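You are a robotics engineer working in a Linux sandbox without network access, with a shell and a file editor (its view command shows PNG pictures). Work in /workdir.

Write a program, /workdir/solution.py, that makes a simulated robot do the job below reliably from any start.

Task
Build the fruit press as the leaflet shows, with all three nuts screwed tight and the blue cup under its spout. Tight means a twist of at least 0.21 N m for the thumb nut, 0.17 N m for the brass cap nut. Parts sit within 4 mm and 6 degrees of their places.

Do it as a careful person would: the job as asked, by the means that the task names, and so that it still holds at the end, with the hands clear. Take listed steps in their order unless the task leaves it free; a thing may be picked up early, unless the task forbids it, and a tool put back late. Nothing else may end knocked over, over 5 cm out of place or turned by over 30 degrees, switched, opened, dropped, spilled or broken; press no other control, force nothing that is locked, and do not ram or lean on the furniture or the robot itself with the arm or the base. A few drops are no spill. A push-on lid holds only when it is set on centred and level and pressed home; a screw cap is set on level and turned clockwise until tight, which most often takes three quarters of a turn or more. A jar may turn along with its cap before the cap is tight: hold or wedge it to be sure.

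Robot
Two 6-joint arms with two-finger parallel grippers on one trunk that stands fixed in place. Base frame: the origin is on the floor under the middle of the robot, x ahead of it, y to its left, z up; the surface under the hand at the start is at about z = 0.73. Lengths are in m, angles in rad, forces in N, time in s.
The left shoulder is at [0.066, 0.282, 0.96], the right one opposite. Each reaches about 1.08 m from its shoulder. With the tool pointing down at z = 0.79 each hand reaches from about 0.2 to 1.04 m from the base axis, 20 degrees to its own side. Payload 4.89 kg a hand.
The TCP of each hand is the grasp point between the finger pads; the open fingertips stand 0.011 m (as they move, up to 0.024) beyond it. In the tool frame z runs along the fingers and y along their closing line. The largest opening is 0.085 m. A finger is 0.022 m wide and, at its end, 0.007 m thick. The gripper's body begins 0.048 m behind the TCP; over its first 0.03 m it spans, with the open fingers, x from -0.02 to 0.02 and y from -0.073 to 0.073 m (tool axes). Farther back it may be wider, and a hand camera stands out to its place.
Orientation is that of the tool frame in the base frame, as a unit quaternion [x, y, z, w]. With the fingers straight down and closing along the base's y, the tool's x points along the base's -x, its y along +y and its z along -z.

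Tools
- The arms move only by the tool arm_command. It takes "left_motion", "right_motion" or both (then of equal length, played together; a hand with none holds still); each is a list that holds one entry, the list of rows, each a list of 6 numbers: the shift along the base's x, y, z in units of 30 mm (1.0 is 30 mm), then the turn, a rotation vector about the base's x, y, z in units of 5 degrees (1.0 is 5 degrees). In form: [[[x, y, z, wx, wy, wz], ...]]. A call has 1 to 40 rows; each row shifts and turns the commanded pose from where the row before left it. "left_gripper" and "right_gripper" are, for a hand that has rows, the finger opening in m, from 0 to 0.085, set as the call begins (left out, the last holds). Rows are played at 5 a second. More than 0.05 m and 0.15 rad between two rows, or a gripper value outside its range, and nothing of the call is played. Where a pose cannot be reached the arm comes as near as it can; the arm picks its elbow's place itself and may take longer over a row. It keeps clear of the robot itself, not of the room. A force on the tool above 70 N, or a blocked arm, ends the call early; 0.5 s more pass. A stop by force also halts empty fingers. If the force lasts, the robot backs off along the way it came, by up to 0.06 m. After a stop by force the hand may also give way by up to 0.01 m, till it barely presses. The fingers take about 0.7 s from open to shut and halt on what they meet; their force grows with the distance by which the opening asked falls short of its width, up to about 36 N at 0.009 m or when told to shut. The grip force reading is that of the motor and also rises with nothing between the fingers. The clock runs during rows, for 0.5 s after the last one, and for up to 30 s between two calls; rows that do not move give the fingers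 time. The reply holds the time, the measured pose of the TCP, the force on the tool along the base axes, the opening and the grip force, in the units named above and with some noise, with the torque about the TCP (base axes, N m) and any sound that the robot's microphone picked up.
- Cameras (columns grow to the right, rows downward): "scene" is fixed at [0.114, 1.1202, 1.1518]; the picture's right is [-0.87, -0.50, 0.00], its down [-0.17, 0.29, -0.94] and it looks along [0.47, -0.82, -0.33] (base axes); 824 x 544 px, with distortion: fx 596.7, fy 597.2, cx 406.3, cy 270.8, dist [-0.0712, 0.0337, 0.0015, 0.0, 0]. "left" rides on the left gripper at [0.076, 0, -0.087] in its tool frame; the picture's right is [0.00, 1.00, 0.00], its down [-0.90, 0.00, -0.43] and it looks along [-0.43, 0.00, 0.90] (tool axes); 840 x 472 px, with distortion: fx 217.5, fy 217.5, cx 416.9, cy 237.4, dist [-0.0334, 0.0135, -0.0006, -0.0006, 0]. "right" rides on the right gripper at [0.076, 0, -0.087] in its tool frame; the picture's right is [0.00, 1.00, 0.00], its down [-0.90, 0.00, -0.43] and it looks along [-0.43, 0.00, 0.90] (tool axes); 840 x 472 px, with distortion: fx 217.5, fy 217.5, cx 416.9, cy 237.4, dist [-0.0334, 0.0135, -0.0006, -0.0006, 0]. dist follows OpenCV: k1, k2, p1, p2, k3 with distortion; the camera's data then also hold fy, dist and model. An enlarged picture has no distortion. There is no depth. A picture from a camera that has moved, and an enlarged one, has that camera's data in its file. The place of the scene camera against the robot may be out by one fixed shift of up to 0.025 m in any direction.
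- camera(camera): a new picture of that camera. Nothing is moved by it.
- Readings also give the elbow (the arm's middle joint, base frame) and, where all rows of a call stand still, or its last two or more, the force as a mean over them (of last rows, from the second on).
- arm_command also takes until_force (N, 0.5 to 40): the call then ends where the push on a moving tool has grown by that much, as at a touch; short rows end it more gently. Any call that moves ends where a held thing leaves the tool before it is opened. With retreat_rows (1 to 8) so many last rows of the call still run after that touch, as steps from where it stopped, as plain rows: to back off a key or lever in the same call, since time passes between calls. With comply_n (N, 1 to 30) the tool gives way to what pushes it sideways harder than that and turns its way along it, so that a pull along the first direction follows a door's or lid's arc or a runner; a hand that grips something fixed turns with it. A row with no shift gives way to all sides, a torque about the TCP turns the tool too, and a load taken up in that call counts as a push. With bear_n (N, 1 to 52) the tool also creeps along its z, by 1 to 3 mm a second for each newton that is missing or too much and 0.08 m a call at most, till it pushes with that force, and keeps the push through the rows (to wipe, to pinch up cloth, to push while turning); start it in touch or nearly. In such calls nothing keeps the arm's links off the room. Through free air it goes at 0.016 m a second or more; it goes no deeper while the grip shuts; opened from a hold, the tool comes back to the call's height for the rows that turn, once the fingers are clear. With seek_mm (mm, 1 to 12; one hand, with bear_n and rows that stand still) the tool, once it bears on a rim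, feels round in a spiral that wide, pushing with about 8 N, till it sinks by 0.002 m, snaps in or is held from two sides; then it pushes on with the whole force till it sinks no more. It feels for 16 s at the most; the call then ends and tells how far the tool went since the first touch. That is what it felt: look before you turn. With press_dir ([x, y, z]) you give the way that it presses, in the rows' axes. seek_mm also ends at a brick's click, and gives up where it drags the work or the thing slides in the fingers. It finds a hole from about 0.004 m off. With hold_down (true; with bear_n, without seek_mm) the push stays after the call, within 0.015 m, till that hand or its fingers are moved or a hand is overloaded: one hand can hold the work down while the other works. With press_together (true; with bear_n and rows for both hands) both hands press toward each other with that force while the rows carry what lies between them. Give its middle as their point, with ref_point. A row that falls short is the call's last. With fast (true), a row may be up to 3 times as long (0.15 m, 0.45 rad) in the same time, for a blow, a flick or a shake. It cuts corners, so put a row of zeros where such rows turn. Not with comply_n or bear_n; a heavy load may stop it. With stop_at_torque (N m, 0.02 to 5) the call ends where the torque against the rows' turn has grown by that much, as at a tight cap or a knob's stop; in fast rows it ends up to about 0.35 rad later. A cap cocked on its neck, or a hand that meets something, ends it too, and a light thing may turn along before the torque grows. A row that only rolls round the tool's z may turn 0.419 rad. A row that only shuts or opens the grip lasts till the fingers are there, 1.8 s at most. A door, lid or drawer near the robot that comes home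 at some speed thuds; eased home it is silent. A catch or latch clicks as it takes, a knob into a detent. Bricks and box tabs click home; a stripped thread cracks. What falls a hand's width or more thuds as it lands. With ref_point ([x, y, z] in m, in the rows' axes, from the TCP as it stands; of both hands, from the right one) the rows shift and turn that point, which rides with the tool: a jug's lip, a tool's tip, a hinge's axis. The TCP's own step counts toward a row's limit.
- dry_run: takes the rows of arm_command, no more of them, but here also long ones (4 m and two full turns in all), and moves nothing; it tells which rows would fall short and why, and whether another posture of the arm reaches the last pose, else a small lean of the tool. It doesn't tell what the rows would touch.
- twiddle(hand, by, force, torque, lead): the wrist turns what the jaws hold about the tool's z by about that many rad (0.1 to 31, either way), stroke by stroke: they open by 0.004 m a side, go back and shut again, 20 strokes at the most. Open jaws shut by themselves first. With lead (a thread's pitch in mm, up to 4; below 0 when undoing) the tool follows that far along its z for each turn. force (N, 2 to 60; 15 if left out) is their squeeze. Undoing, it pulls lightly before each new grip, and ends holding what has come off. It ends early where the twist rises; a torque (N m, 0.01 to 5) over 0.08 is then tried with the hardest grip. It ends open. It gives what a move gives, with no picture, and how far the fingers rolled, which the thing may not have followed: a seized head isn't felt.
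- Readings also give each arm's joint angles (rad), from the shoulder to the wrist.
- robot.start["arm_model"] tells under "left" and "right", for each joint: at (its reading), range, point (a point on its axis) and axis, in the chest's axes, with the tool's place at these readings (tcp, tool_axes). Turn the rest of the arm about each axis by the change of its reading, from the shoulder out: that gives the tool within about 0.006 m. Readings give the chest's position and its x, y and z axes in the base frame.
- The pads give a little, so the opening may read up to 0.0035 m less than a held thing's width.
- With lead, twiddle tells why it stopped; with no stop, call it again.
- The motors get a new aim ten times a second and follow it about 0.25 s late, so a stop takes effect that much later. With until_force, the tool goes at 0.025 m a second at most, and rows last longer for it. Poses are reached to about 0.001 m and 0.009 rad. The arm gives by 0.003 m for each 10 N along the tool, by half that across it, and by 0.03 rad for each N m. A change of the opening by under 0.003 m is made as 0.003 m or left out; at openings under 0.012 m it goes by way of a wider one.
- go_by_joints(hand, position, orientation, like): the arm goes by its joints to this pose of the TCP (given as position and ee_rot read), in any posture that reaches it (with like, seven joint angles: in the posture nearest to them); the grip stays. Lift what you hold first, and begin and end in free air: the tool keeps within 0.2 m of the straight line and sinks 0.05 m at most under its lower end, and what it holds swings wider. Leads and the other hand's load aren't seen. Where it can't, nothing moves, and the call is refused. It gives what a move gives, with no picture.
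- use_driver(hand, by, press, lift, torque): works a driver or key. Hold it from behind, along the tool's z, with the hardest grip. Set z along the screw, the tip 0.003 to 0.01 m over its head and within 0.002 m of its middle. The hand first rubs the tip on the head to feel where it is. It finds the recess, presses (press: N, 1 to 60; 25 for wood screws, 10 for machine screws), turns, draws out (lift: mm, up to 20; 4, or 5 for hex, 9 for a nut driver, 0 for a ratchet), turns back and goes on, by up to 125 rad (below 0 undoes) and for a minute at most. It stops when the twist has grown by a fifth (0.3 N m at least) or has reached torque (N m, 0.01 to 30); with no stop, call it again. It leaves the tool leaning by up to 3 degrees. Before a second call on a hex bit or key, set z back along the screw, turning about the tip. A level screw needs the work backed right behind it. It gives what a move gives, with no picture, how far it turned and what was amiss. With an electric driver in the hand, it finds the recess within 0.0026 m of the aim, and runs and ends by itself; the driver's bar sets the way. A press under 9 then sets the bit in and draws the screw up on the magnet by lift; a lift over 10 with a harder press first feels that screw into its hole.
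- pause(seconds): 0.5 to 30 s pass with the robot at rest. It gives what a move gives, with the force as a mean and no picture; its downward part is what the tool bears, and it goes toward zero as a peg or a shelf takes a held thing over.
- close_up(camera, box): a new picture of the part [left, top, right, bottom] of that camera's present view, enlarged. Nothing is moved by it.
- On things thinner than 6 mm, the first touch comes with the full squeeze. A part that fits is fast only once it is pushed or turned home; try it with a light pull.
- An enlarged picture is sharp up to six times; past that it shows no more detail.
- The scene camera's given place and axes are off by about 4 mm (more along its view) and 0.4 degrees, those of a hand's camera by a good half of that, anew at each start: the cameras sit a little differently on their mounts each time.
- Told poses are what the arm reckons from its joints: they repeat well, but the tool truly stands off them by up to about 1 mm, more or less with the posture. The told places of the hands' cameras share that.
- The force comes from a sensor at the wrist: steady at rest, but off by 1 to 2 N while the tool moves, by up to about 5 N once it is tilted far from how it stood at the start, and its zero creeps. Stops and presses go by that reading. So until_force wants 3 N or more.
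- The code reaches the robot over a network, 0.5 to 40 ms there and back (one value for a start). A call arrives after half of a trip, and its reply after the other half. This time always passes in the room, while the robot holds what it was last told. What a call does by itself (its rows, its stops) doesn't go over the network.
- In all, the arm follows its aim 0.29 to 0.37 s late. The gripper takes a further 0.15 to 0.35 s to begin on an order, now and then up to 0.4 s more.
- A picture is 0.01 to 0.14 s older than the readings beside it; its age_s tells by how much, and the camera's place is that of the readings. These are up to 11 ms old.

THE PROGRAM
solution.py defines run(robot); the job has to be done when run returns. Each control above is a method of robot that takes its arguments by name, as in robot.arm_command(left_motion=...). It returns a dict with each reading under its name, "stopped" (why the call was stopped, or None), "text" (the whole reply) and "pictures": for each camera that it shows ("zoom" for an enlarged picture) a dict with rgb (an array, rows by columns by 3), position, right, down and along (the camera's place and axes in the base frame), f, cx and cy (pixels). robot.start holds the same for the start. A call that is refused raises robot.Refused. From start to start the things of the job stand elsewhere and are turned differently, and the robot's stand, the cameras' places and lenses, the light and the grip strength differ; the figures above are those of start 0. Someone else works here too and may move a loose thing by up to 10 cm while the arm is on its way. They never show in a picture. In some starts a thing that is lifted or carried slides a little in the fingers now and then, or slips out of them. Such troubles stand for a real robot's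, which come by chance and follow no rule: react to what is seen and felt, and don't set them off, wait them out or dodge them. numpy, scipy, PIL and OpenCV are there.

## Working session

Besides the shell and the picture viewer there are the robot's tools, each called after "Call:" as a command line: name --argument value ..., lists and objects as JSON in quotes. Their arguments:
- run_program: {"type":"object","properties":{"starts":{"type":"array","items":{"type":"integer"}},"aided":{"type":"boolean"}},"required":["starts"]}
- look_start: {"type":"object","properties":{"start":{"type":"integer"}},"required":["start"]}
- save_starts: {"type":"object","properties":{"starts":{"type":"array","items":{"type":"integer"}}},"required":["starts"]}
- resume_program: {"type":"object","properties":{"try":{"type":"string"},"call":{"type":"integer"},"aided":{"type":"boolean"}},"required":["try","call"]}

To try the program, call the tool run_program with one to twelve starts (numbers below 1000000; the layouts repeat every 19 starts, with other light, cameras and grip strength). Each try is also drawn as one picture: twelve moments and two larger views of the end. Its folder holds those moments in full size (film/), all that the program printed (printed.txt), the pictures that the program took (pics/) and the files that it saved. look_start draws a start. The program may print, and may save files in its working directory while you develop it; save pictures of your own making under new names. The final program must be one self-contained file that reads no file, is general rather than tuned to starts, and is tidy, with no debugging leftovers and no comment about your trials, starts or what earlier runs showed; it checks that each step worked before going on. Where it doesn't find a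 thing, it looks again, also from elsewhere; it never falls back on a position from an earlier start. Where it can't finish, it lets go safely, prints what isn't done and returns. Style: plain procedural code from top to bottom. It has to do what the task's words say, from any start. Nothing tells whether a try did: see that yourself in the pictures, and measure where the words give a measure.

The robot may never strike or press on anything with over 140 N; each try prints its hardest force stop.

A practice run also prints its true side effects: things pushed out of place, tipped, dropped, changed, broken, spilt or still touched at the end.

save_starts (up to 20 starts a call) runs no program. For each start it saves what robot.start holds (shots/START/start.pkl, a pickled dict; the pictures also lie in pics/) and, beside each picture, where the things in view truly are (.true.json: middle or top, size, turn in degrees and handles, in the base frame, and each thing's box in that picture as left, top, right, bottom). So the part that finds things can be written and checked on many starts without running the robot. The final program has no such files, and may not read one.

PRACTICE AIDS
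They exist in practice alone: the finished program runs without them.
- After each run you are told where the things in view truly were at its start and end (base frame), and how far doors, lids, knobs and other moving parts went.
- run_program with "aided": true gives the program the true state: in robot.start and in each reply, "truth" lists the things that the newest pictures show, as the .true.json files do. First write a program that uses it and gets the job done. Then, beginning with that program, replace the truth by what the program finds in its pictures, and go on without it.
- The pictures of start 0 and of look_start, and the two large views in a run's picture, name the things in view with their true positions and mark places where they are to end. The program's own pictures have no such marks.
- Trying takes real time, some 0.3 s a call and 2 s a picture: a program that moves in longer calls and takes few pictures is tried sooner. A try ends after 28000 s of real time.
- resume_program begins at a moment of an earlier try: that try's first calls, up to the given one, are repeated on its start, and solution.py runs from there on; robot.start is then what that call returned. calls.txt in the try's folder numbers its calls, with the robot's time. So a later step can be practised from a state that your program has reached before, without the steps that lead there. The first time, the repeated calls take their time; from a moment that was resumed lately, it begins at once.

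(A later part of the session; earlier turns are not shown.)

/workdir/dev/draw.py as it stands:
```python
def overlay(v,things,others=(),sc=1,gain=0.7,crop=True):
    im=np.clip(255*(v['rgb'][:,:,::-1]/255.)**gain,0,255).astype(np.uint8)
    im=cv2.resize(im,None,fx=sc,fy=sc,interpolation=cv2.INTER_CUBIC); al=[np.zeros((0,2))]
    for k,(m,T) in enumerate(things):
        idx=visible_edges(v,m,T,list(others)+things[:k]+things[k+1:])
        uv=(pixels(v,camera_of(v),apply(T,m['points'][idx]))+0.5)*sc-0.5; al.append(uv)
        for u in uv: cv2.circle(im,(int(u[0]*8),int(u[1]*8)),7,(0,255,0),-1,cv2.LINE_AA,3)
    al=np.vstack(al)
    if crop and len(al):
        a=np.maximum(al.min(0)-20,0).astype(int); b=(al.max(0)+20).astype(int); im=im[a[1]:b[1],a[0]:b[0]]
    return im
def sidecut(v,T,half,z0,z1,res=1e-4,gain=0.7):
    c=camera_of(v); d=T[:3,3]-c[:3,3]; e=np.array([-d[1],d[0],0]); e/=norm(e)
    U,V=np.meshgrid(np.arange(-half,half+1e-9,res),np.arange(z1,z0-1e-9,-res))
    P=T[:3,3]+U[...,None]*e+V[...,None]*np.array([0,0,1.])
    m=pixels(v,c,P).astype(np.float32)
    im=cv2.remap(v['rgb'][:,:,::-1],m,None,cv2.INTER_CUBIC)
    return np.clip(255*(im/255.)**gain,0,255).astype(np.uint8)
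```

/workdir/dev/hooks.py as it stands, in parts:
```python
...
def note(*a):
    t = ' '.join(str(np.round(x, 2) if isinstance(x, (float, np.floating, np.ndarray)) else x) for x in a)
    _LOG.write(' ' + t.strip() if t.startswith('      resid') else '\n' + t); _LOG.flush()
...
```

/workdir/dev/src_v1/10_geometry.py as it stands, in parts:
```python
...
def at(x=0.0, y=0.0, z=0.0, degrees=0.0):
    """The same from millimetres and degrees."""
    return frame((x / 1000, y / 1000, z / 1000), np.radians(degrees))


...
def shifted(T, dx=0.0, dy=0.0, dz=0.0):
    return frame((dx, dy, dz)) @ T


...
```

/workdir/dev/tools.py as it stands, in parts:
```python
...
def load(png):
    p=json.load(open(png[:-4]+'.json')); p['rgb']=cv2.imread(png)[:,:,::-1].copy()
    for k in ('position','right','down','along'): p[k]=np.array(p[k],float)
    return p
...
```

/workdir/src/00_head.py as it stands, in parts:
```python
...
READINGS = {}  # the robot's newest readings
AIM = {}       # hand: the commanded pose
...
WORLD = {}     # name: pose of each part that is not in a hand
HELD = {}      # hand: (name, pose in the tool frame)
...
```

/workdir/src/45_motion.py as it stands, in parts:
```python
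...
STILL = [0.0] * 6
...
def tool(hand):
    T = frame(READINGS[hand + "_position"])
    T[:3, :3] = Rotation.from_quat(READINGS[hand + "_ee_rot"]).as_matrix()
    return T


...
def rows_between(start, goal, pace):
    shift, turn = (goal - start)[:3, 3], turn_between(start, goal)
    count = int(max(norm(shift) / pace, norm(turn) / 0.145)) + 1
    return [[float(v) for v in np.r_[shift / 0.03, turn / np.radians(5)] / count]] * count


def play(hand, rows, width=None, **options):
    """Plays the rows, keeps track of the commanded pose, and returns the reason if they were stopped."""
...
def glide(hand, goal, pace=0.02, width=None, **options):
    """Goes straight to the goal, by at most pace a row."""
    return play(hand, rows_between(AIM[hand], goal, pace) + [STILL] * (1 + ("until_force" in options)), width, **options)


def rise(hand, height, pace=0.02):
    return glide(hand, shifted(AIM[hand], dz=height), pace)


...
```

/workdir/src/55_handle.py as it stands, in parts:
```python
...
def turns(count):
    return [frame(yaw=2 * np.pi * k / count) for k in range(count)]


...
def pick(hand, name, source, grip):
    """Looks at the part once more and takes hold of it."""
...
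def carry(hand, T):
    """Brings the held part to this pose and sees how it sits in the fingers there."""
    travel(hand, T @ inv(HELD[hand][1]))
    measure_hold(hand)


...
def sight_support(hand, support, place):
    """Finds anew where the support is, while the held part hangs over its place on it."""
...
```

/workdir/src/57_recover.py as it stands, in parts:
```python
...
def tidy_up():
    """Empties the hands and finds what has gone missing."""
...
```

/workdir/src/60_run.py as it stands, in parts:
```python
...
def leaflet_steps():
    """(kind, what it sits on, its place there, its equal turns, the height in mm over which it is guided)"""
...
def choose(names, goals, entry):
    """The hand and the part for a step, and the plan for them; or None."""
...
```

```bash
cd /workdir; for f in build.py hooks.py x_steps.py eng.py lg.sh ed.py p_hoop3.py; do echo "#### $f"; cat dev/$f; done
```

```text
#### build.py
import sys,glob
src=''.join(open(f).read() for f in sorted(glob.glob('/workdir/src/[0-8]*.py')))
extra=''.join(open('/workdir/dev/'+f).read() for f in sys.argv[1:])
open('/workdir/solution.py','w').write(src+extra)
compile(src+extra,'solution.py','exec'); print(len(src.split('\n')),'lines')
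#### hooks.py


# ================= dev hooks
import pickle as _pk, time as _time, os as _os, json as _json, traceback as _tb
_LOG = open('log.txt', 'w', buffering=1)
_N = [0]
_T0 = _time.time()
def note(*a):
    t = ' '.join(str(np.round(x, 2) if isinstance(x, (float, np.floating, np.ndarray)) else x) for x in a)
    _LOG.write(' ' + t.strip() if t.startswith('      resid') else '\n' + t); _LOG.flush()
def _mm(A, B):
    return '[%.1f %.1f %.1f | %.1f %.1f %.1f]' % tuple(np.r_[(B - A)[:3, 3] * 1000, np.degrees(turn_between(A, B))])
_call = call
def call(control, **a):
    r = _call(control, **a); _N[0] += 1
    if control not in ('close_up', 'camera'):
        h = a.get('hand') or ('left' if 'left_motion' in a else 'right')
        o = {k: (round(v, 4) if isinstance(v, float) else v) for k, v in a.items() if 'motion' not in k}
        note('    #%d %.0fs %s %s n=%d' % (_N[0], r['time'], control[:3], h[0], len(a.get(h + '_motion', [[]])[0])), o or '', r[h + '_position'], 'F', r[h + '_wrist_force'], 'w', str(r[h + '_width']), str(r[h + '_gripper_force']), (r['stopped'] or '').replace('the force on the tool changed by as much as was asked', 'TOUCH').split('; the commanded')[0][:260],
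             *[l for l in r['text'].split('\n') if 'sound' in l or 'hear' in l or (control == 'twiddle' and not l.startswith(('left_', 'right_', 'chest', 'time', 'left j', 'right j')))])
    return r
exec(open('/workdir/dev/draw.py').read())
def keep(tag, views, things, others=()):
    _os.makedirs('ov', exist_ok=True)
    for k, v in enumerate(views):
        cv2.imwrite('ov/%04d_%s_%d.jpg' % (_N[0], tag.replace(' ', ''), k), overlay(v, list(things), others, crop=False), [1, 85])
def strip(v):
    return dict(v, blurred={})
#### x_steps.py

_RECORDS = ('READINGS', 'AIM', 'BASE', 'LENS', 'BALANCE', 'CAMERA', 'MOUNT', 'WORLD', 'HELD', 'HOME', 'LOST', 'BUILT')
def _save(k):
    d = {n: globals()[n] for n in _RECORDS if n != 'READINGS'}; d['LENS'] = {h: strip(v) for h, v in LENS.items()}
    d['STATE'] = {a: b for a, b in STATE.items() if a != 'robot'}; d['N'] = _N[0]
    _pk.dump(d, open('state%02d.pkl' % k, 'wb'))
    note('STEP', k, 'after call', _N[0], 'real', round(_time.time() - _T0))
def run(robot):
    cfg = _json.load(open('/workdir/dev/cfg.json')); first = 0
    try:
        if 'arm_model' in robot.start and robot.start['time'] < 0.1:
            begin(robot); survey()
            for n, T in WORLD.items():
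                if 'holder' not in n and n[:5] != 'stave': note(n, np.round(T[:3, 3], 4).tolist(), np.degrees(yaw_of(T)))
            note('table', STATE['table'] * 1000, *[_mm(np.eye(4), MOUNT[h]) for h in HANDS])
        else:
            first = cfg['first']; d = _pk.load(open('/workdir/runs/%s/state%02d.pkl' % (cfg['from'], first), 'rb'))
            for n in _RECORDS[1:-1]: globals()[n].update(d.get(n, {}))
            BUILT.extend(d['BUILT']); STATE.update(d['STATE'], robot=robot); READINGS.update(robot.start); _N[0] = d['N']
            for h in HANDS:
                if norm((AIM[h] - tool(h))[:3, 3]) > 0.0015: AIM[h] = tool(h)
        exec(cfg.get('pre', ''), globals()); k = first - 1
        for k, step in list(enumerate(leaflet_steps()))[first:cfg['last'] + 1]:
            _save(k); work_at(step)
        _save(k + 1)
        if cfg['last'] >= 19:
            for hand in HANDS: park(hand)
        if cfg.get('post'): exec(open('/workdir/dev/' + cfg['post']).read(), globals())
    except Exception:
        note('FAIL', _tb.format_exc())
#### eng.py
import sys; sys.path.insert(0,'/workdir/dev')
from tools import *
for f in sorted(glob.glob('/workdir/src/[0-8]*.py')): exec(compile(open(f).read(),f,'exec'))
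STATE["table"]=0.73
BALANCE.update(left=np.ones(3,"f"),right=np.ones(3,"f"))
MOUNT.update({'left':np.eye(4),'right':np.eye(4)})
def note(*a): print(*a)
def mkview(p,hand=None):
    v=dict(p); T=np.eye(4); T[:3,:3]=Rotation.from_matrix(np.c_[p['right'],p['down'],p['along']]).as_matrix(); T[:3,3]=p['position']
    v['told']=T; v['blurred']={}; v['fingers']=[]
    if hand: v['hand']=hand
    return v
exec(open('/workdir/dev/draw.py').read())
def restore(run,k):
    d=pickle.load(open(glob.glob('/workdir/runs/%03d_*'%run)[0]+'/state%02d.pkl'%k,'rb'))
    for n in ('AIM','BASE','LENS','BALANCE','CAMERA','MOUNT','WORLD','HELD','HOME','LOST'): globals()[n].clear(); globals()[n].update(d.get(n,{}))
    BUILT[:]=d['BUILT']; STATE.update(d['STATE']); return d
def pview(run,n,hand='left',width=85):
    v=mkview(load(glob.glob('/workdir/runs/%03d_*'%run)[0]+'/pics/%03d_zoom.png'%n),hand)
    v['fingers']=[(hand_shape(width),v['told']@inv(CAMERA[hand]))]; return v
def _mm(A, B):
    return '[%.1f %.1f %.1f | %.1f %.1f %.1f]' % tuple(np.r_[(B - A)[:3, 3] * 1000, np.degrees(turn_between(A, B))])
def rdir(run): return glob.glob('/workdir/runs/%s*'%run)[0]
def restore(run,k):
    d=pickle.load(open(rdir(run)+'/state%02d.pkl'%k,'rb'))
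    for n in ('AIM','BASE','LENS','BALANCE','CAMERA','MOUNT','WORLD','HELD','HOME','LOST'): globals()[n].clear(); globals()[n].update(d.get(n,{}))
    BUILT[:]=d['BUILT']; STATE.update(d['STATE']); return d
def pview(run,n,hand='left',width=85):
    v=mkview(load(rdir(run)+'/pics/%03d_zoom.png'%n),hand)
    v['fingers']=[(hand_shape(width),v['told']@inv(CAMERA[hand]))]; return v
def mm(A,B): return _mm(A,B)
def keep(*a): pass
_N=[0]
#### lg.sh
#!/bin/bash
# lg.sh RUNGLOB [from-regex [lines [filter]]]
d=$(ls -d /workdir/runs/$1* | tail -1)
sed -e 's/stopped in row \([0-9]*\) ([a-z]* hand): /@\1 /' -e "s/{'\(left\|right\)_gripper': \([0-9.]*\)}/g\2/" -e "s/{'until_force': \([0-9]*\)}/u\1/" -e 's/^ *//' -e 's/, /,/g' -e 's/ arm / /' $d/log.txt | grep -E "${4:-.}" | grep -E -m1 -A${3:-40} "${2:-.}" | cut -c1-${W:-170}
#### ed.py
def sub(f,a,b):
    f='/workdir/'+f; s=open(f).read(); assert s.count(a)==1,(f,s.count(a),a); open(f,'w').write(s.replace(a,b))
def cut(f,start,end,new):
    f='/workdir/'+f; s=open(f).read(); i=s.index(start); j=s.index(end,i+1) if end else len(s); open(f,'w').write(s[:i]+new+s[j:])
#### p_hoop3.py
st = leaflet_steps()[13]
places = [st[2] @ t for t in turns(10)]; goals = [WORLD['floor'] @ p for p in places]
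hand, name, source, grip, k = choose(['hoop'], goals, 0.017)
pick(hand, name, source, grip); rise(hand, 0.03, 0.008)
for sweep, dx, dy in ((0, 0, 0), (24, 0, 0), (0, 0, 0), (-24, 0, 0), (24, 1, 0), (-24, -1, 0), (12, 0, 1), (-12, 0, -1), (0, 0, 0)):
    carry(hand, shifted(WORLD['floor'] @ places[k] @ at(degrees=-sweep / 2), dz=0.042)); sight_support(hand, 'floor', places[k])
    T = shifted(WORLD['floor'] @ places[k], dx / 1000, dy / 1000); hold = HELD[hand][1]
    glide(hand, T @ at(z=24, degrees=-sweep / 2) @ inv(hold)); glide(hand, T @ at(z=15, degrees=-sweep / 2) @ inv(hold), 0.004)
    poses = [AIM[hand]] + [T @ at(z=15 - 8 * s, degrees=sweep * (s - 0.5)) @ inv(hold) for s in np.linspace(0, 1, 17)[1:]]
    rows = sum((rows_between(a, b, 0.01) for a, b in zip(poses, poses[1:])), [])
    s = play(hand, rows + [STILL] * 2, until_force=5)
    note('sweep', sweep, dx, dy, 'h', (tool(hand) @ hold - T)[2, 3] * 1000, bool(s), READINGS['left_wrist_force'])
    if not s:
        glide(hand, shifted(AIM[hand], dz=-0.012), 0.002, until_force=5)
        note('   then h', (tool(hand) @ hold - T)[2, 3] * 1000)
    rise(hand, 0.022, 0.004)
```

```bash
cd /workdir; cat > dev/p_hoop3.py <<'EOF'
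st = leaflet_steps()[13]
places = [st[2] @ t for t in turns(10)]; goals = [WORLD['floor'] @ p for p in places]
todo = [(0, 0, 0), (24, 0, 0), (0, 0, 0), (-24, 0, 0), (24, 1, 0), (-24, -1, 0), (12, 0, 1), (-12, 0, -1), (0, 0, 0)]
for _try in range(4):
  try:
    tidy_up()
    hand, name, source, grip, k = choose(['hoop'], goals, 0.017)
    pick(hand, name, source, grip); rise(hand, 0.03, 0.008)
    while todo:
        sweep, dx, dy = todo[0]
        carry(hand, shifted(WORLD['floor'] @ places[k] @ at(degrees=-sweep / 2), dz=0.042)); sight_support(hand, 'floor', places[k])
        T = shifted(WORLD['floor'] @ places[k], dx / 1000, dy / 1000); hold = HELD[hand][1]
        glide(hand, T @ at(z=24, degrees=-sweep / 2) @ inv(hold)); glide(hand, T @ at(z=15, degrees=-sweep / 2) @ inv(hold), 0.004)
        poses = [AIM[hand]] + [T @ at(z=15 - 8 * s, degrees=sweep * (s - 0.5)) @ inv(hold) for s in np.linspace(0, 1, 17)[1:]]
        rows = sum((rows_between(a, b, 0.01) for a, b in zip(poses, poses[1:])), [])
        s = play(hand, rows + [STILL] * 2, until_force=5)
        note('sweep', sweep, dx, dy, 'h', (tool(hand) @ hold - T)[2, 3] * 1000, bool(s), READINGS['left_wrist_force'])
        if not s:
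            glide(hand, shifted(AIM[hand], dz=-0.012), 0.002, until_force=5)
            note('   then h', (tool(hand) @ hold - T)[2, 3] * 1000)
        rise(hand, 0.022, 0.004)
        todo.pop(0)
    break
  except Setback as e:
    note('SETBACK', e)
EOF
python dev/build.py hooks.py x_steps.py; cat dev/cfg.json
```

```text
1376 lines
{"first":13,"last":12,"from":"027_start20","post":"p_hoop3.py"}
```

Call:
resume_program --try "027_start20" --call 302

```text
start 20: the program ran to its end; ended at 646 s after 104 calls; force stops 0; side effects: press hoop is still touched; picture: runs/030_start20/film.png
truly, at the start (base frame, m): fruit press stand middle [0.671, 0.154, 0.846], turned -92.0 degrees; tasting cup middle [0.515, 0.35, 0.762], turned -90.0 degrees; juice pan middle [0.712, 0.533, 0.746], turned -90.0 degrees; basket floor middle [0.542, 0.553, 0.745], turned -90.0 degrees; wooden stave middle [0.521, -0.053, 0.779], turned -94.0 degrees; wooden stave middle [0.518, -0.109, 0.779], turned -94.0 degrees; wooden stave middle [0.514, -0.165, 0.779], turned -94.0 degrees; wooden stave middle [0.51, -0.22, 0.779], turned -94.0 degrees; wooden stave middle [0.507, -0.276, 0.779], turned -94.0 degrees; wooden stave middle [0.591, -0.057, 0.779], turned -94.0 degrees; wooden stave middle [0.588, -0.113, 0.779], turned -94.0 degrees; wooden stave middle [0.584, -0.169, 0.779], turned -94.0 degrees; wooden stave middle [0.58, -0.225, 0.779], turned -94.0 degrees; wooden stave middle [0.577, -0.281, 0.779], turned -94.0 degrees; basket hoop middle [0.615, 0.377, 0.745], turned -90.0 degrees; press plunger middle [0.757, 0.37, 0.78], turned -90.0 degrees
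truly, at the end (base frame, m): fruit press stand middle [0.671, 0.154, 0.846], turned -92.0 degrees; tasting cup middle [0.547, 0.159, 0.757], turned -107.0 degrees; juice pan middle [0.651, 0.155, 0.811], turned -92.0 degrees; basket floor middle [0.672, 0.154, 0.814], turned 157.0 degrees; wooden stave middle [0.721, 0.149, 0.853], turned -95.0 degrees; wooden stave middle [0.711, 0.119, 0.853], turned 49.0 degrees; wooden stave middle [0.68, 0.107, 0.89], turned 10.0 degrees; wooden stave middle [0.661, 0.203, 0.853], turned 14.0 degrees; wooden stave middle [0.634, 0.188, 0.853], turned 50.0 degrees; wooden stave middle [0.715, 0.18, 0.853], turned -59.0 degrees; wooden stave middle [0.692, 0.2, 0.853], turned -23.0 degrees; wooden stave middle [0.653, 0.111, 0.853], turned -23.0 degrees; wooden stave middle [0.633, 0.107, 0.855], turned -48.0 degrees; wooden stave middle [0.622, 0.159, 0.853], turned -96.0 degrees; basket hoop middle [0.671, 0.154, 0.927], turned -155.0 degrees; press plunger middle [0.757, 0.37, 0.78], turned -90.0 degrees
```

```bash
cd /workdir; W=190 dev/lg.sh 030 . 140 'sweep|then|SETB|hold|support|FAIL|u5'
```

```text
SETBACK the hoop is not in the fingers any more
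SETBACK the hoop is not where it should be
hold [0.6 0.0 0.8 | -0.2 -0.1 0.0] 0.7 [0.6 0.0 0.8 | -0.2 -0.1 0.0] 0.7
support floor [-0.1 -0.0 0.0 | 0.0 0.0 0.0] 0.6
#338 559s l n=18 u5 [0.6282,0.1235,0.9252] F [0.7,1.0,-0.3] w 0.0168 32.1 @13 TOUCH
sweep 0 0 0 h 11.89 True [0.7,1.0,-0.3]
hold [-0.1 -0.2 -0.4 | 0.2 -0.1 -0.0] 0.69 [-0.1 -0.2 -0.4 | 0.2 -0.1 0.0] 0.69
support floor [-0.6 0.6 0.0 | 0.0 0.0 -1.0] 0.54
#346 569s l n=18 u5 [0.6293,0.1223,0.9248] F [0.8,1.1,-0.8] w 0.0168 32.1 @13 TOUCH
sweep 24 0 0 h 10.79 True [0.8,1.1,-0.8]
hold [0.2 -0.2 0.6 | -0.2 -0.9 -0.0] 0.7 [0.2 -0.2 0.6 | -0.2 -1.0 0.0] 0.7
support floor [0.5 -1.3 0.0 | 0.0 0.0 1.7] 0.54
#354 580s l n=18 u5 [0.6289,0.1229,0.9247] F [0.4,1.0,-0.1] w 0.0168 31.6 @14 TOUCH
sweep 0 0 0 h 11.26 True [0.4,1.0,-0.1]
hold [0.1 0.2 0.2 | -0.1 -0.4 0.0] 0.67 [0.2 0.2 0.2 | -0.1 -0.4 -0.0] 0.67
support floor [-0.2 0.0 0.0 | 0.0 0.0 0.1] 0.5
#362 591s l n=18 u5 [0.6235,0.1326,0.9215] F [1.0,0.9,2.6] w 0.0171 32.3 
sweep -24 0 0 h 8.13 False [1.0,0.9,2.6]
#363 592s l n=9 u5 [0.6228,0.1329,0.9209] F [0.4,0.6,0.1] w 0.0171 31.7 @3 TOUCH
then h 7.53
hold [0.6 -0.8 0.9 | -4.8 -3.6 0.1] 0.45 [1.2 -0.5 2.7 | -4.2 -5.9 -0.1] 0.7
support floor [-0.5 0.2 0.0 | 0.0 0.0 -2.4] 0.51
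#371 600s l n=18 u5 [0.6264,0.1295,0.9257] F [0.3,0.1,-1.0] w 0.0168 31.6 @5 TOUCH
sweep 24 1 0 h 10.84 True [0.3,0.1,-1.0]
hold [0.6 -1.3 -2.0 | -4.9 -1.5 0.7] 0.69 [0.6 -1.3 -2.0 | -4.9 -1.5 0.7] 0.69
support floor [0.8 1.0 0.0 | 0.0 0.0 -0.0] 0.46
#379 612s l n=18 u5 [0.624,0.1334,0.9205] F [1.0,1.2,2.7] w 0.0171 31.8 
sweep -24 -1 0 h 7.19 False [1.0,1.2,2.7]
#380 613s l n=9 u5 [0.6234,0.1338,0.9195] F [0.7,0.2,-1.9] w 0.0171 31.0 @3 TOUCH
then h 6.15
hold [-0.2 -0.5 2.5 | -4.0 -3.4 -0.1] 0.48 [0.8 -0.7 3.6 | -5.1 -6.6 -0.9] 0.78
support floor [-1.0 -0.0 0.0 | 0.0 0.0 -1.4] 0.48
#388 622s l n=18 u5 [0.629,0.1249,0.9299] F [-0.5,-0.2,2.9] w 0.0171 32.3 @6 TOUCH
sweep 12 0 1 h 17.11 True [-0.5,-0.2,2.9]
hold [-0.5 -0.5 -1.6 | -1.0 1.7 0.6] 0.71 [-0.5 -0.5 -1.6 | -1.0 1.7 0.6] 0.71
support floor [0.3 0.0 0.0 | 0.0 0.0 -0.5] 0.47
#396 634s l n=18 u5 [0.6274,0.1264,0.9204] F [0.1,0.1,3.6] w 0.0177 32.0 
sweep -12 0 -1 h 7.52 False [0.1,0.1,3.6]
#397 635s l n=9 u5 [0.6271,0.126,0.9167] F [0.6,-1.2,0.3] w 0.0177 32.4 @4 TOUCH
then h 3.63
hold [-0.5 2.2 -0.5 | 5.6 0.8 -1.2] 0.29 [2.5 0.2 8.5 | -3.0 -12.2 -3.4] 0.75
support floor [-0.0 0.3 0.0 | 0.0 0.0 -0.1] 0.48
#405 644s l n=18 u5 [0.6361,0.1181,0.9261] F [0.2,-0.5,1.5] w 0.0177 31.7 @6 TOUCH
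sweep 0 0 0 h 14.76 True [0.2,-0.5,1.5]
```

View /workdir/runs/030_start20/film.png

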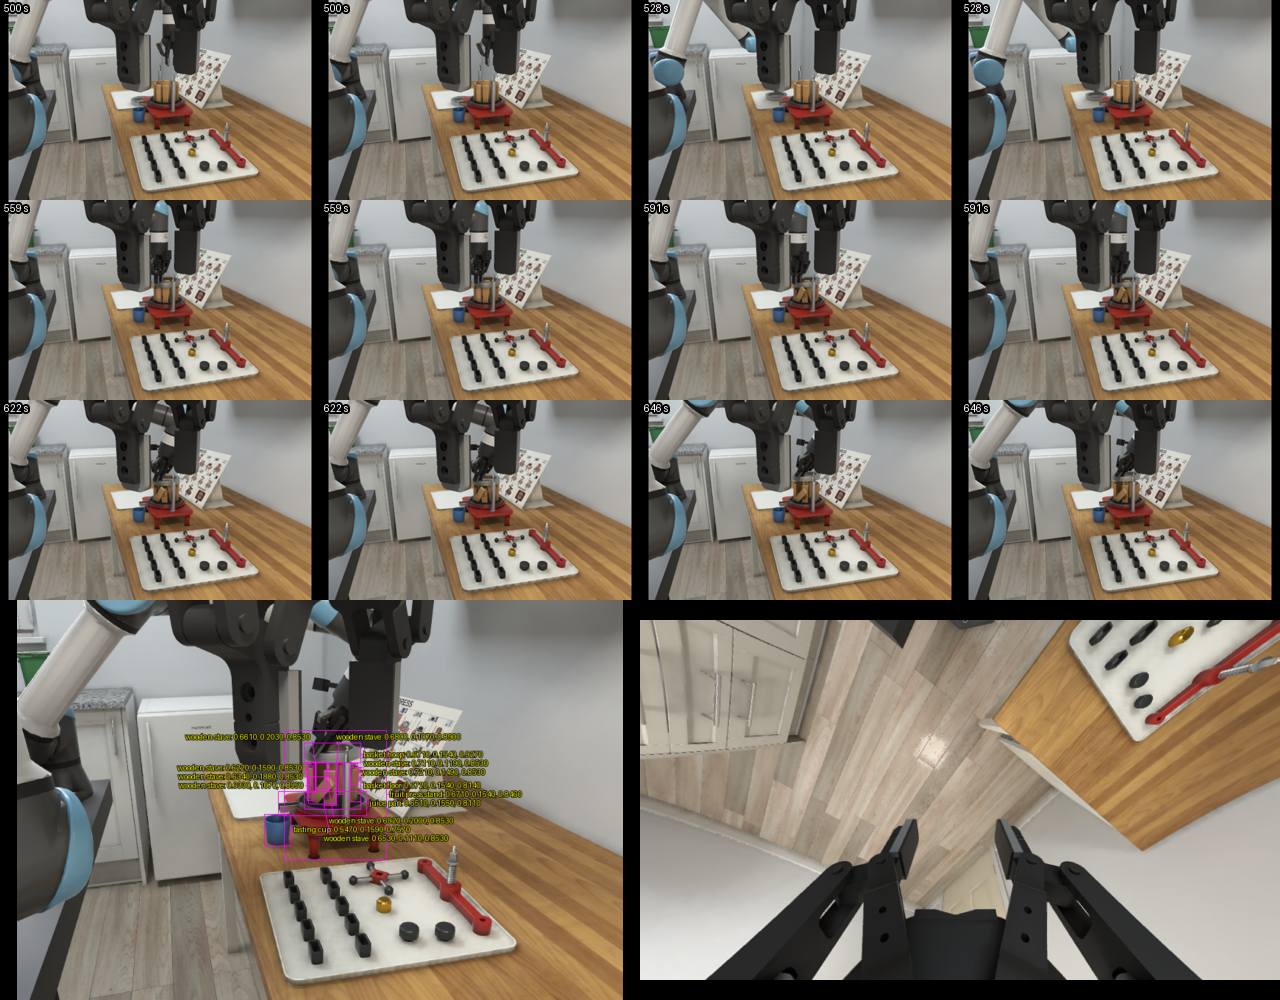

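```bash
cd /workdir; cat dev/p_hoop2.py; ls runs/ | tail -8; ls runs/028*/pics | head -40; ls runs/028*/ov | head -30; ls runs/028*/
```

```text
def scene_zoom(tag, P, half):
    pic = STATE.setdefault('scene', None) or call('camera', camera='scene')['pictures']['scene']; STATE['scene'] = pic
    c = frame(pic['position']); c[:3, :3] = np.c_[pic['right'], pic['down'], pic['along']]
    u, v = pixels(pic, c, np.array(P)); box = [int(u - half * 1.5), int(v - half), int(u + half * 1.5), int(v + half)]
    z = call('close_up', camera='scene', box=box)['pictures']['zoom']
    cv2.imwrite(tag + '.png', z['rgb'][:, :, ::-1]); _pk.dump((z, tool('left'), dict(HELD)), open(tag + '.pkl', 'wb'))
st = leaflet_steps()[13]
places = [st[2] @ t for t in turns(10)]; goals = [WORLD['floor'] @ p for p in places]
hand, name, source, grip, k = choose(['hoop'], goals, 0.017)
r = robot_dry = STATE['robot'].dry_run(left_motion=[[[0, 0, 3, 0, 0, 0], [30, 0, 0, 0, 0, 0]]]); note({a: b for a, b in r.items() if a != 'pictures' and not a.startswith(('left_', 'right_'))})
r = STATE['robot'].dry_run(left_motion=[[[0, 0, 3, 0, 0, 0], [3, 0, 0, 0, 0, 0]]]); note(r['text'][:600])
pick(hand, name, source, grip); rise(hand, 0.03, 0.008)
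up = frame((0.45, 0.66, 0.98), yaw_of(AIM[hand] @ DOWN)) @ DOWN
travel(hand, up)
glide(hand, frame(up[:3, 3]) @ twist((1.1, 0.35, 0, 0, 0, 0)[3:] + (1.1, 0.35, 0)) @ frame(-up[:3, 3]) @ up)
scene_zoom('under', (tool(hand) @ HELD[hand][1])[:3, 3], 85)
glide(hand, up)
carry(hand, shifted(goals[k], dz=0.042)); sight_support(hand, 'floor', places[k])
goal = WORLD['floor'] @ places[k] @ inv(HELD[hand][1])
glide(hand, shifted(goal, dz=0.03)); glide(hand, shifted(goal, dz=0.02))
r0 = call('pause', seconds=0.6); F0 = np.array(r0['left_wrist_force']); T0 = np.array(r0['left_wrist_torque'])
note('centre from tcp', ((tool(hand) @ HELD[hand][1]) - tool(hand))[:3, 3] * 1000)
for h in np.arange(17, -2.1, -1.0):
    STATE['robot'].arm_command(left_motion=[[[0, 0, -(3 if h == 17 else 1) / 30, 0, 0, 0], STILL, STILL]])
    r = STATE['robot'].pause(seconds=0.6); READINGS.update(r)
    F = np.array(r['left_wrist_force']) - F0
    note('h', h, _mm(goal, tool(hand)), 'F', F, 'T', (np.array(r['left_wrist_torque']) - T0))
    if F[2] > 15: break
AIM[hand] = tool(hand)
scene_zoom('stuck', (WORLD['floor'] @ at(z=70))[:3, 3], 46)
measure_hold(hand)
027_start22
027_start23
027_start24
027_start25
027_start28
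028_start20
029_start20
030_start20
342_zoom.json
342_zoom.png
348_zoom.json
348_zoom.png
350_zoom.json
350_zoom.png
357_scene.json
357_scene.png
358_zoom.json
358_zoom.png
361_zoom.json
361_zoom.png
362_zoom.json
362_zoom.png
363_zoom.json
363_zoom.png
409_zoom.json
409_zoom.png
410_zoom.json
410_zoom.png
0307_mhoop_0.jpg
0307_mhoop_1.jpg
0318_holdhoop_0.jpg
0320_sethoop_0.jpg
0320_sethoop_1.jpg
0325_holdhoop_0.jpg
calls.txt
film
film.png
log.txt
ov
pics
printed.txt
solution.py
state13.pkl
stuck.pkl
stuck.png
under.pkl
under.png
```

View /workdir/runs/028_start20/under.png

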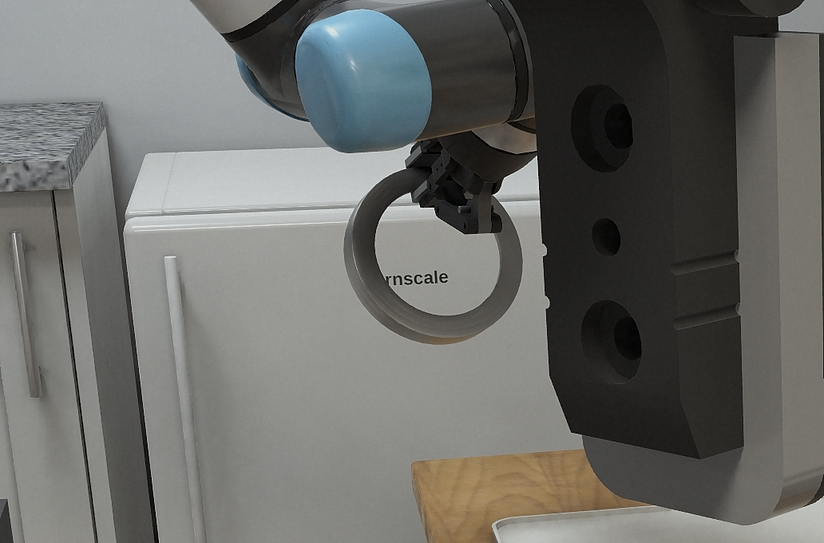

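View /workdir/runs/028_start20/stuck.png

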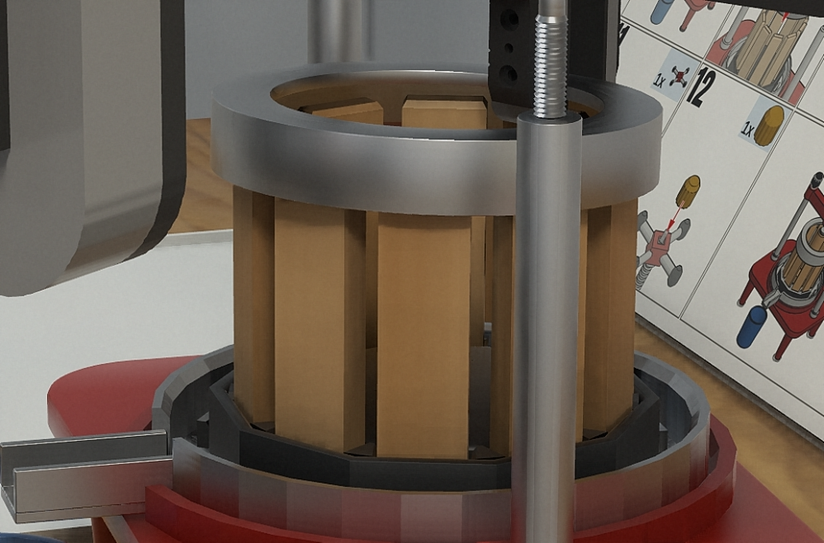

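```bash
cd /workdir; W=190 dev/lg.sh 028 'centre' 30
```

```text
centre from tcp [-44.27 -28.7  -34.26]
h 17.0 [-0.1 -0.0 16.6 | 0.2 0.1 0.2] F [ 0.1 -0.3  0. ] T [ 0.03  0.02 -0.01]
h 16.0 [0.0 0.1 15.9 | 0.2 0.1 0.2] F [ 0.1 -0.2 -0.1] T [ 0.02  0.   -0.01]
h 15.0 [0.3 0.2 14.6 | 0.2 0.1 0.2] F [ 0.1 -0.5  0.2] T [ 0.06  0.02 -0.01]
h 14.0 [0.3 0.2 14.2 | 0.2 0.1 0.2] F [-0.1 -0.5  0. ] T [ 0.05 -0.02 -0.01]
h 13.0 [0.3 -0.0 12.7 | 0.2 0.1 0.2] F [ 0.  -0.5 -0.1] T [ 0.05  0.   -0.01]
h 12.0 [0.3 0.1 12.1 | 0.2 0.1 0.2] F [ 0.3 -0.5 -0.1] T [0.05 0.03 0.  ]
h 11.0 [0.3 0.2 11.2 | -0.0 0.2 0.2] F [0.4 0.  1.1] T [-0.06  0.04  0.  ]
h 10.0 [0.6 0.3 10.5 | 0.1 0.2 0.2] F [0.7 0.8 2.5] T [-0.01  0.02 -0.04]
h 9.0 [0.8 0.2 10.0 | 0.1 0.2 0.1] F [1.3 2.1 3.9] T [-0.01  0.07 -0.05]
h 8.0 [1.0 1.0 9.1 | 0.1 0.3 0.2] F [1.4 2.  4. ] T [ 0.02  0.11 -0.04]
h 7.0 [0.9 0.7 9.0 | 0.2 0.1 0.2] F [-0.1  2.1  5.8] T [ 0.05  0.05 -0.02]
h 6.0 [0.7 0.5 8.8 | 0.1 0.2 0.2] F [-0.4  2.9  7.4] T [ 0.01  0.1  -0.04]
h 5.0 [0.8 0.4 8.7 | 0.2 0.1 0.2] F [-0.1  2.8  7.5] T [-0.01  0.11 -0.03]
h 4.0 [0.8 0.4 8.6 | 0.2 0.1 0.2] F [-0.4  3.3  9.5] T [ 0.02  0.1  -0.02]
h 3.0 [0.5 -0.0 7.3 | 0.1 0.2 0.1] F [-1.2  0.7  9.8] T [ 0.01  0.04 -0.05]
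h 2.0 [0.8 -0.0 6.4 | 0.1 0.2 0.2] F [-1.1  1.4 10.7] T [-0.02  0.02 -0.04]
h 1.0 [0.3 0.3 5.4 | -0.0 0.2 0.1] F [-1.4  1.1 10.4] T [-0.02  0.16 -0.07]
h 0.0 [0.7 0.4 4.6 | 0.1 0.0 0.1] F [-0.4  1.4 10.5] T [ 0.    0.11 -0.05]
h -1.0 [0.5 -0.1 3.8 | 0.1 0.2 0.1] F [-1.4  2.3 11.8] T [ 0.04  0.2  -0.07]
h -2.0 [0.6 -0.0 3.7 | 0.0 0.3 0.1] F [-1.4  2.  12.7] T [-0.04  0.23 -0.07]
hold [-0.6 -0.6 1.9 | -2.4 0.6 0.0] 0.5 [-1.2 -0.6 3.9 | -3.4 2.3 0.1] 0.77
```

```bash
cd /workdir; cat > /tmp/u.py <<'EOF'
import sys; sys.path.insert(0,'/workdir/dev')
from eng import *
z,Tt,H=pickle.load(open('/workdir/runs/028_start20/under.pkl','rb'))
im=z['rgb'][150:360,330:540]
big=cv2.resize(im,None,fx=4.5,fy=4.5,interpolation=cv2.INTER_CUBIC).astype(np.float32)
big=np.clip((big-30)*1.9,0,255).astype(np.uint8)
cv2.imwrite('/workdir/m.png',big[:,:,::-1])
print(z['f'],z['position'],H)
EOF
python /tmp/u.py; cat dev/draw.py
```

```text
2108.5 [ 0.358  -0.8201  1.1707] {'left': ('hoop', array([[-1.00000000e+00,  1.36110762e-17,  0.00000000e+00,
        -7.29515300e-04],
       [ 1.51236101e-17,  1.00000000e+00,  0.00000000e+00,
        -5.27000000e-02],
       [ 0.00000000e+00,  0.00000000e+00, -1.00000000e+00,
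         3.43690062e-02],
       [ 0.00000000e+00,  0.00000000e+00,  0.00000000e+00,
         1.00000000e+00]]))}
def overlay(v,things,others=(),sc=1,gain=0.7,crop=True):
    im=np.clip(255*(v['rgb'][:,:,::-1]/255.)**gain,0,255).astype(np.uint8)
    im=cv2.resize(im,None,fx=sc,fy=sc,interpolation=cv2.INTER_CUBIC); al=[np.zeros((0,2))]
    for k,(m,T) in enumerate(things):
        idx=visible_edges(v,m,T,list(others)+things[:k]+things[k+1:])
        uv=(pixels(v,camera_of(v),apply(T,m['points'][idx]))+0.5)*sc-0.5; al.append(uv)
        for u in uv: cv2.circle(im,(int(u[0]*8),int(u[1]*8)),7,(0,255,0),-1,cv2.LINE_AA,3)
    al=np.vstack(al)
    if crop and len(al):
        a=np.maximum(al.min(0)-20,0).astype(int); b=(al.max(0)+20).astype(int); im=im[a[1]:b[1],a[0]:b[0]]
    return im
def sidecut(v,T,half,z0,z1,res=1e-4,gain=0.7):
    c=camera_of(v); d=T[:3,3]-c[:3,3]; e=np.array([-d[1],d[0],0]); e/=norm(e)
    U,V=np.meshgrid(np.arange(-half,half+1e-9,res),np.arange(z1,z0-1e-9,-res))
    P=T[:3,3]+U[...,None]*e+V[...,None]*np.array([0,0,1.])
    m=pixels(v,c,P).astype(np.float32)
    im=cv2.remap(v['rgb'][:,:,::-1],m,None,cv2.INTER_CUBIC)
    return np.clip(255*(im/255.)**gain,0,255).astype(np.uint8)
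```

View /workdir/m.png

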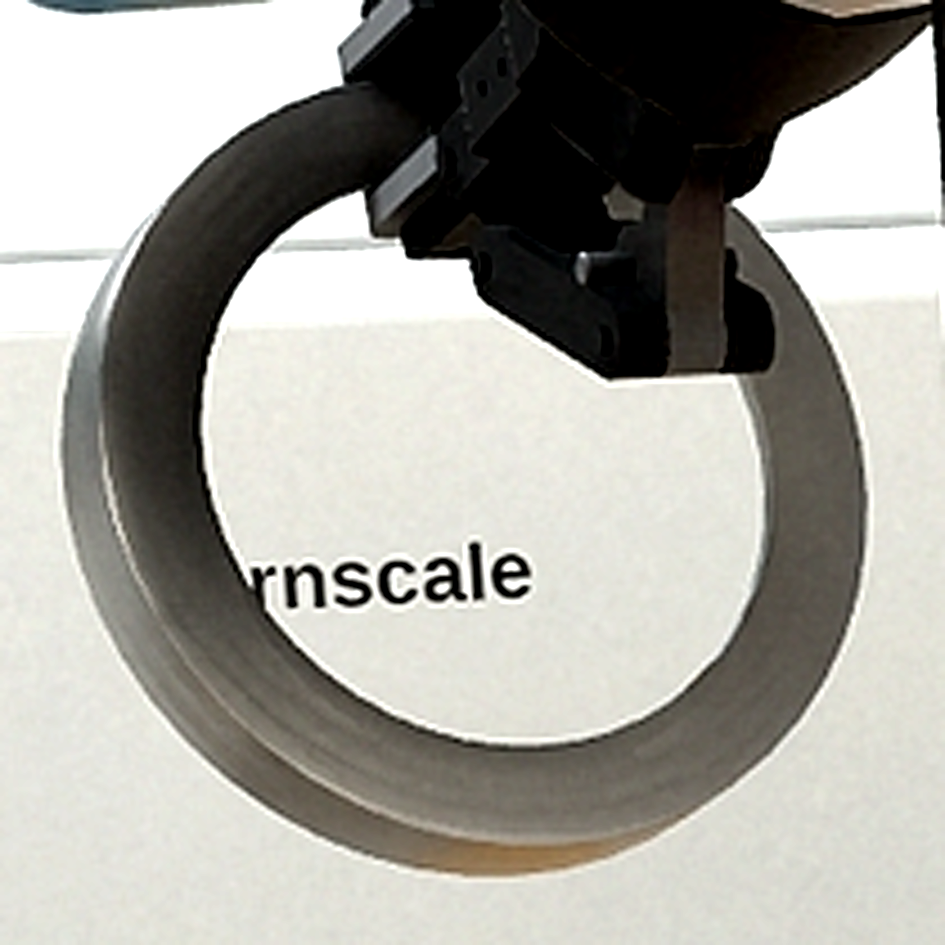

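```bash
cd /workdir; grep -l "== hoop" runs/*/log.txt; for r in $(grep -l "== hoop" runs/*/log.txt); do echo "### $r"; awk '/== hoop/{p=1} /== plunger/{p=0} p' $r | grep -E "down|misfit|hold |SETB|u10|until_force': 10" | sed -e 's/stopped in row//' | cut -c1-170 | head -24; done
```

```text
runs/014_start17/log.txt
runs/020_start17/log.txt
runs/022_start17/log.txt
runs/027_start20/log.txt
runs/027_start24/log.txt
### runs/014_start17/log.txt
  hold [0.3 0.0 -0.3 | 0.0 -0.0 -0.0] 0.57 rel [ -0.37 -52.7   31.91]
  hold [-0.1 -0.1 -0.1 | -0.1 -0.1 -0.0] 0.57 rel [ -0.27 -52.75  31.97]
  hold [0.2 0.3 -0.0 | 0.1 -0.0 0.0] 0.56 rel [ -0.57 -52.55  32.02]
### runs/020_start17/log.txt
  hold [-0.6 -0.4 1.0 | -0.8 -0.1 -0.0] 0.72 [-0.6 -0.4 1.0 | -0.8 -0.1 0.0] 0.72 rel [  0.63 -53.38  33.18]
    #297 504s arm l n=11 {'until_force': 10} [0.5749, 0.2808, 0.915] F [0.7, -1.3, 1.1] w 0.0168 29.0  10 (left hand): the force on the tool changed by as much as was ask
  down [0.1 0.1 1.4 | 0.4 0.0 0.0]
### runs/022_start17/log.txt
  hold [-0.4 -0.2 0.6 | -0.9 -0.2 -0.0] 0.71 [-0.4 -0.2 0.6 | -0.9 -0.2 0.0] 0.71 rel [  0.66 -53.16  33.53]
    #297 504s arm l n=12 {'until_force': 10} [0.5749, 0.281, 0.9159] F [0.6, -0.5, 1.8] w 0.0168 28.7  11 (left hand): the force on the tool changed by as much as was ask
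  down [0.2 0.2 1.0 | 0.0 0.2 -0.3]
### runs/027_start20/log.txt
  hold [-0.6 0.5 0.5 | -0.4 -0.2 -0.0] 0.72 [-0.6 0.5 0.5 | -0.4 -0.2 0.0] 0.72
    #318 526s arm l n=12 {'until_force': 10} [0.7169, 0.1824, 0.9209] F [0.6, 1.2, -2.0] w 0.0171 31.7  8 (left hand): TOUCH
  down [0.0 0.0 7.2 | -0.1 -0.0 0.1]
  hold [0.0 -0.9 0.9 | -1.2 0.3 0.0] 0.46 [-0.6 -0.9 2.9 | -2.3 1.9 0.0] 0.72
    #325 532s arm l n=12 {'until_force': 10} [0.7167, 0.1812, 0.9238] F [0.7, 0.8, -2.2] w 0.0171 31.8  8 (left hand): TOUCH
  down [0.5 -0.1 10.4 | 0.0 0.2 0.2]
  hold [-0.4 0.7 1.0 | -0.7 0.6 0.0] 0.71 [-0.4 0.7 1.0 | -0.7 0.6 -0.0] 0.71
    #332 539s arm l n=11 {'until_force': 10} [0.7171, 0.1807, 0.9213] F [0.7, 1.3, -2.3] w 0.0171 31.6  8 (left hand): TOUCH
  down [0.3 0.9 8.1 | 0.4 0.0 0.1]
  hold [-0.5 -0.3 1.0 | -0.3 0.5 0.0] 0.72 [-0.5 -0.3 1.0 | -0.2 0.5 0.0] 0.72
    #339 546s arm l n=11 {'until_force': 10} [0.7165, 0.1818, 0.9201] F [0.3, 3.1, -0.6] w 0.0171 32.0  8 (left hand): TOUCH
  down [0.8 1.3 7.5 | 0.3 -0.0 -0.0]
  hold [0.3 -0.7 1.1 | -1.1 0.1 -0.0] 0.72 [0.3 -0.7 1.1 | -1.1 0.1 -0.0] 0.72
    #346 552s arm l n=12 {'until_force': 10} [0.7175, 0.1812, 0.9198] F [0.4, 1.6, -1.6] w 0.0171 32.3  8 (left hand): TOUCH
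  down [0.6 1.0 7.6 | 0.4 0.3 -0.0]
  hold [-0.1 0.4 1.0 | -0.8 0.2 -0.0] 0.7 [-0.1 0.4 1.0 | -0.8 0.2 -0.0] 0.7
    #353 559s arm l n=12 {'until_force': 10} [0.7159, 0.1798, 0.9209] F [0.3, 2.3, -1.2] w 0.0171 32.2  8 (left hand): TOUCH
  down [0.9 1.2 9.1 | 0.2 0.2 -0.2]
SETBACK the hoop does not go down to its place call 353
  hold [1.1 0.0 -0.3 | 0.2 -1.6 -0.2] 0.67 [1.1 0.0 -0.3 | 0.2 -1.6 -0.2] 0.67
    #358 569s arm l n=12 {'until_force': 10} [0.604, 0.4263, 0.7659] F [0.8, 0.4, 0.0] w 0.0171 31.7  11 (left hand): TOUCH
  down [0.7 -0.5 -0.3 | -0.1 -0.0 -0.3]
SETBACK the hoop is not where it should be call 364
  hold [1.0 -0.1 -2.6 | -0.8 -0.3 0.0] 0.71 [1.0 -0.1 -2.6 | -0.8 -0.3 -0.0] 0.71
### runs/027_start24/log.txt
SETBACK the hoop is not in the fingers any more call 331
  hold [-0.3 -0.6 -2.0 | -0.5 -0.5 0.0] 0.69 [-0.3 -0.6 -2.0 | -0.5 -0.5 -0.0] 0.69
    #349 574s arm l n=11 {'until_force': 10} [0.6598, 0.2814, 0.9255] F [0.2, -0.4, -0.7] w 0.0163 29.6  8 (left hand): TOUCH
  down [0.2 -0.0 8.2 | -0.1 -0.0 -0.1]
  hold [-0.5 -0.2 2.1 | -2.0 1.2 0.0] 0.7 [-0.5 -0.3 2.1 | -2.0 1.2 0.0] 0.7
    #356 580s arm l n=11 {'until_force': 10} [0.6597, 0.2811, 0.9269] F [-0.6, -0.5, -1.8] w 0.0163 29.8  7 (left hand): TOUCH
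  down [0.3 0.4 9.7 | -0.3 0.2 -0.4]
  hold [0.2 -0.6 1.4 | -1.5 0.5 0.0] 0.72 [0.2 -0.6 1.4 | -1.5 0.5 -0.0] 0.72
    #363 587s arm l n=12 {'until_force': 10} [0.6601, 0.2801, 0.9258] F [-0.4, -0.9, -1.8] w 0.0168 30.0  8 (left hand): TOUCH
  down [0.5 0.8 8.8 | -0.0 0.0 -0.4]
  hold [-0.4 -0.4 2.8 | -2.1 1.8 0.1] 0.7 [-0.4 -0.4 2.8 | -2.1 1.8 0.1] 0.7
    #370 594s arm l n=12 {'until_force': 10} [0.6583, 0.2802, 0.9177] F [-0.4, -1.3, 1.7] w 0.0168 30.1  11 (left hand): TOUCH
  down [0.5 -0.5 1.1 | -0.1 -0.0 0.1]
  misfit hoop 1.78
    #382 612s arm l n=5 {'until_force': 10} [0.5954, 0.2011, 0.9156] F [0.3, -0.7, 1.3] w 0.0168 29.8  5 (left hand): TOUCH
  down [0.0 -1.4 0.8 | -0.7 -0.1 -0.1]
  misfit hoop 1.0
    #394 628s arm l n=6 {'until_force': 10} [0.5951, 0.2018, 0.9166] F [1.3, -0.9, 0.3] w 0.0172 29.8  5 (left hand): TOUCH
  down [-0.5 -0.6 1.4 | -0.4 0.1 -0.1]
  misfit hoop 0.9
    #406 645s arm l n=6 {'until_force': 10} [0.6371, 0.2017, 0.9181] F [0.5, -0.3, 1.6] w 0.0168 29.7  5 (left hand): TOUCH
  down [1.0 -0.2 2.5 | -0.0 0.1 0.1]
  misfit hoop 0.67
```

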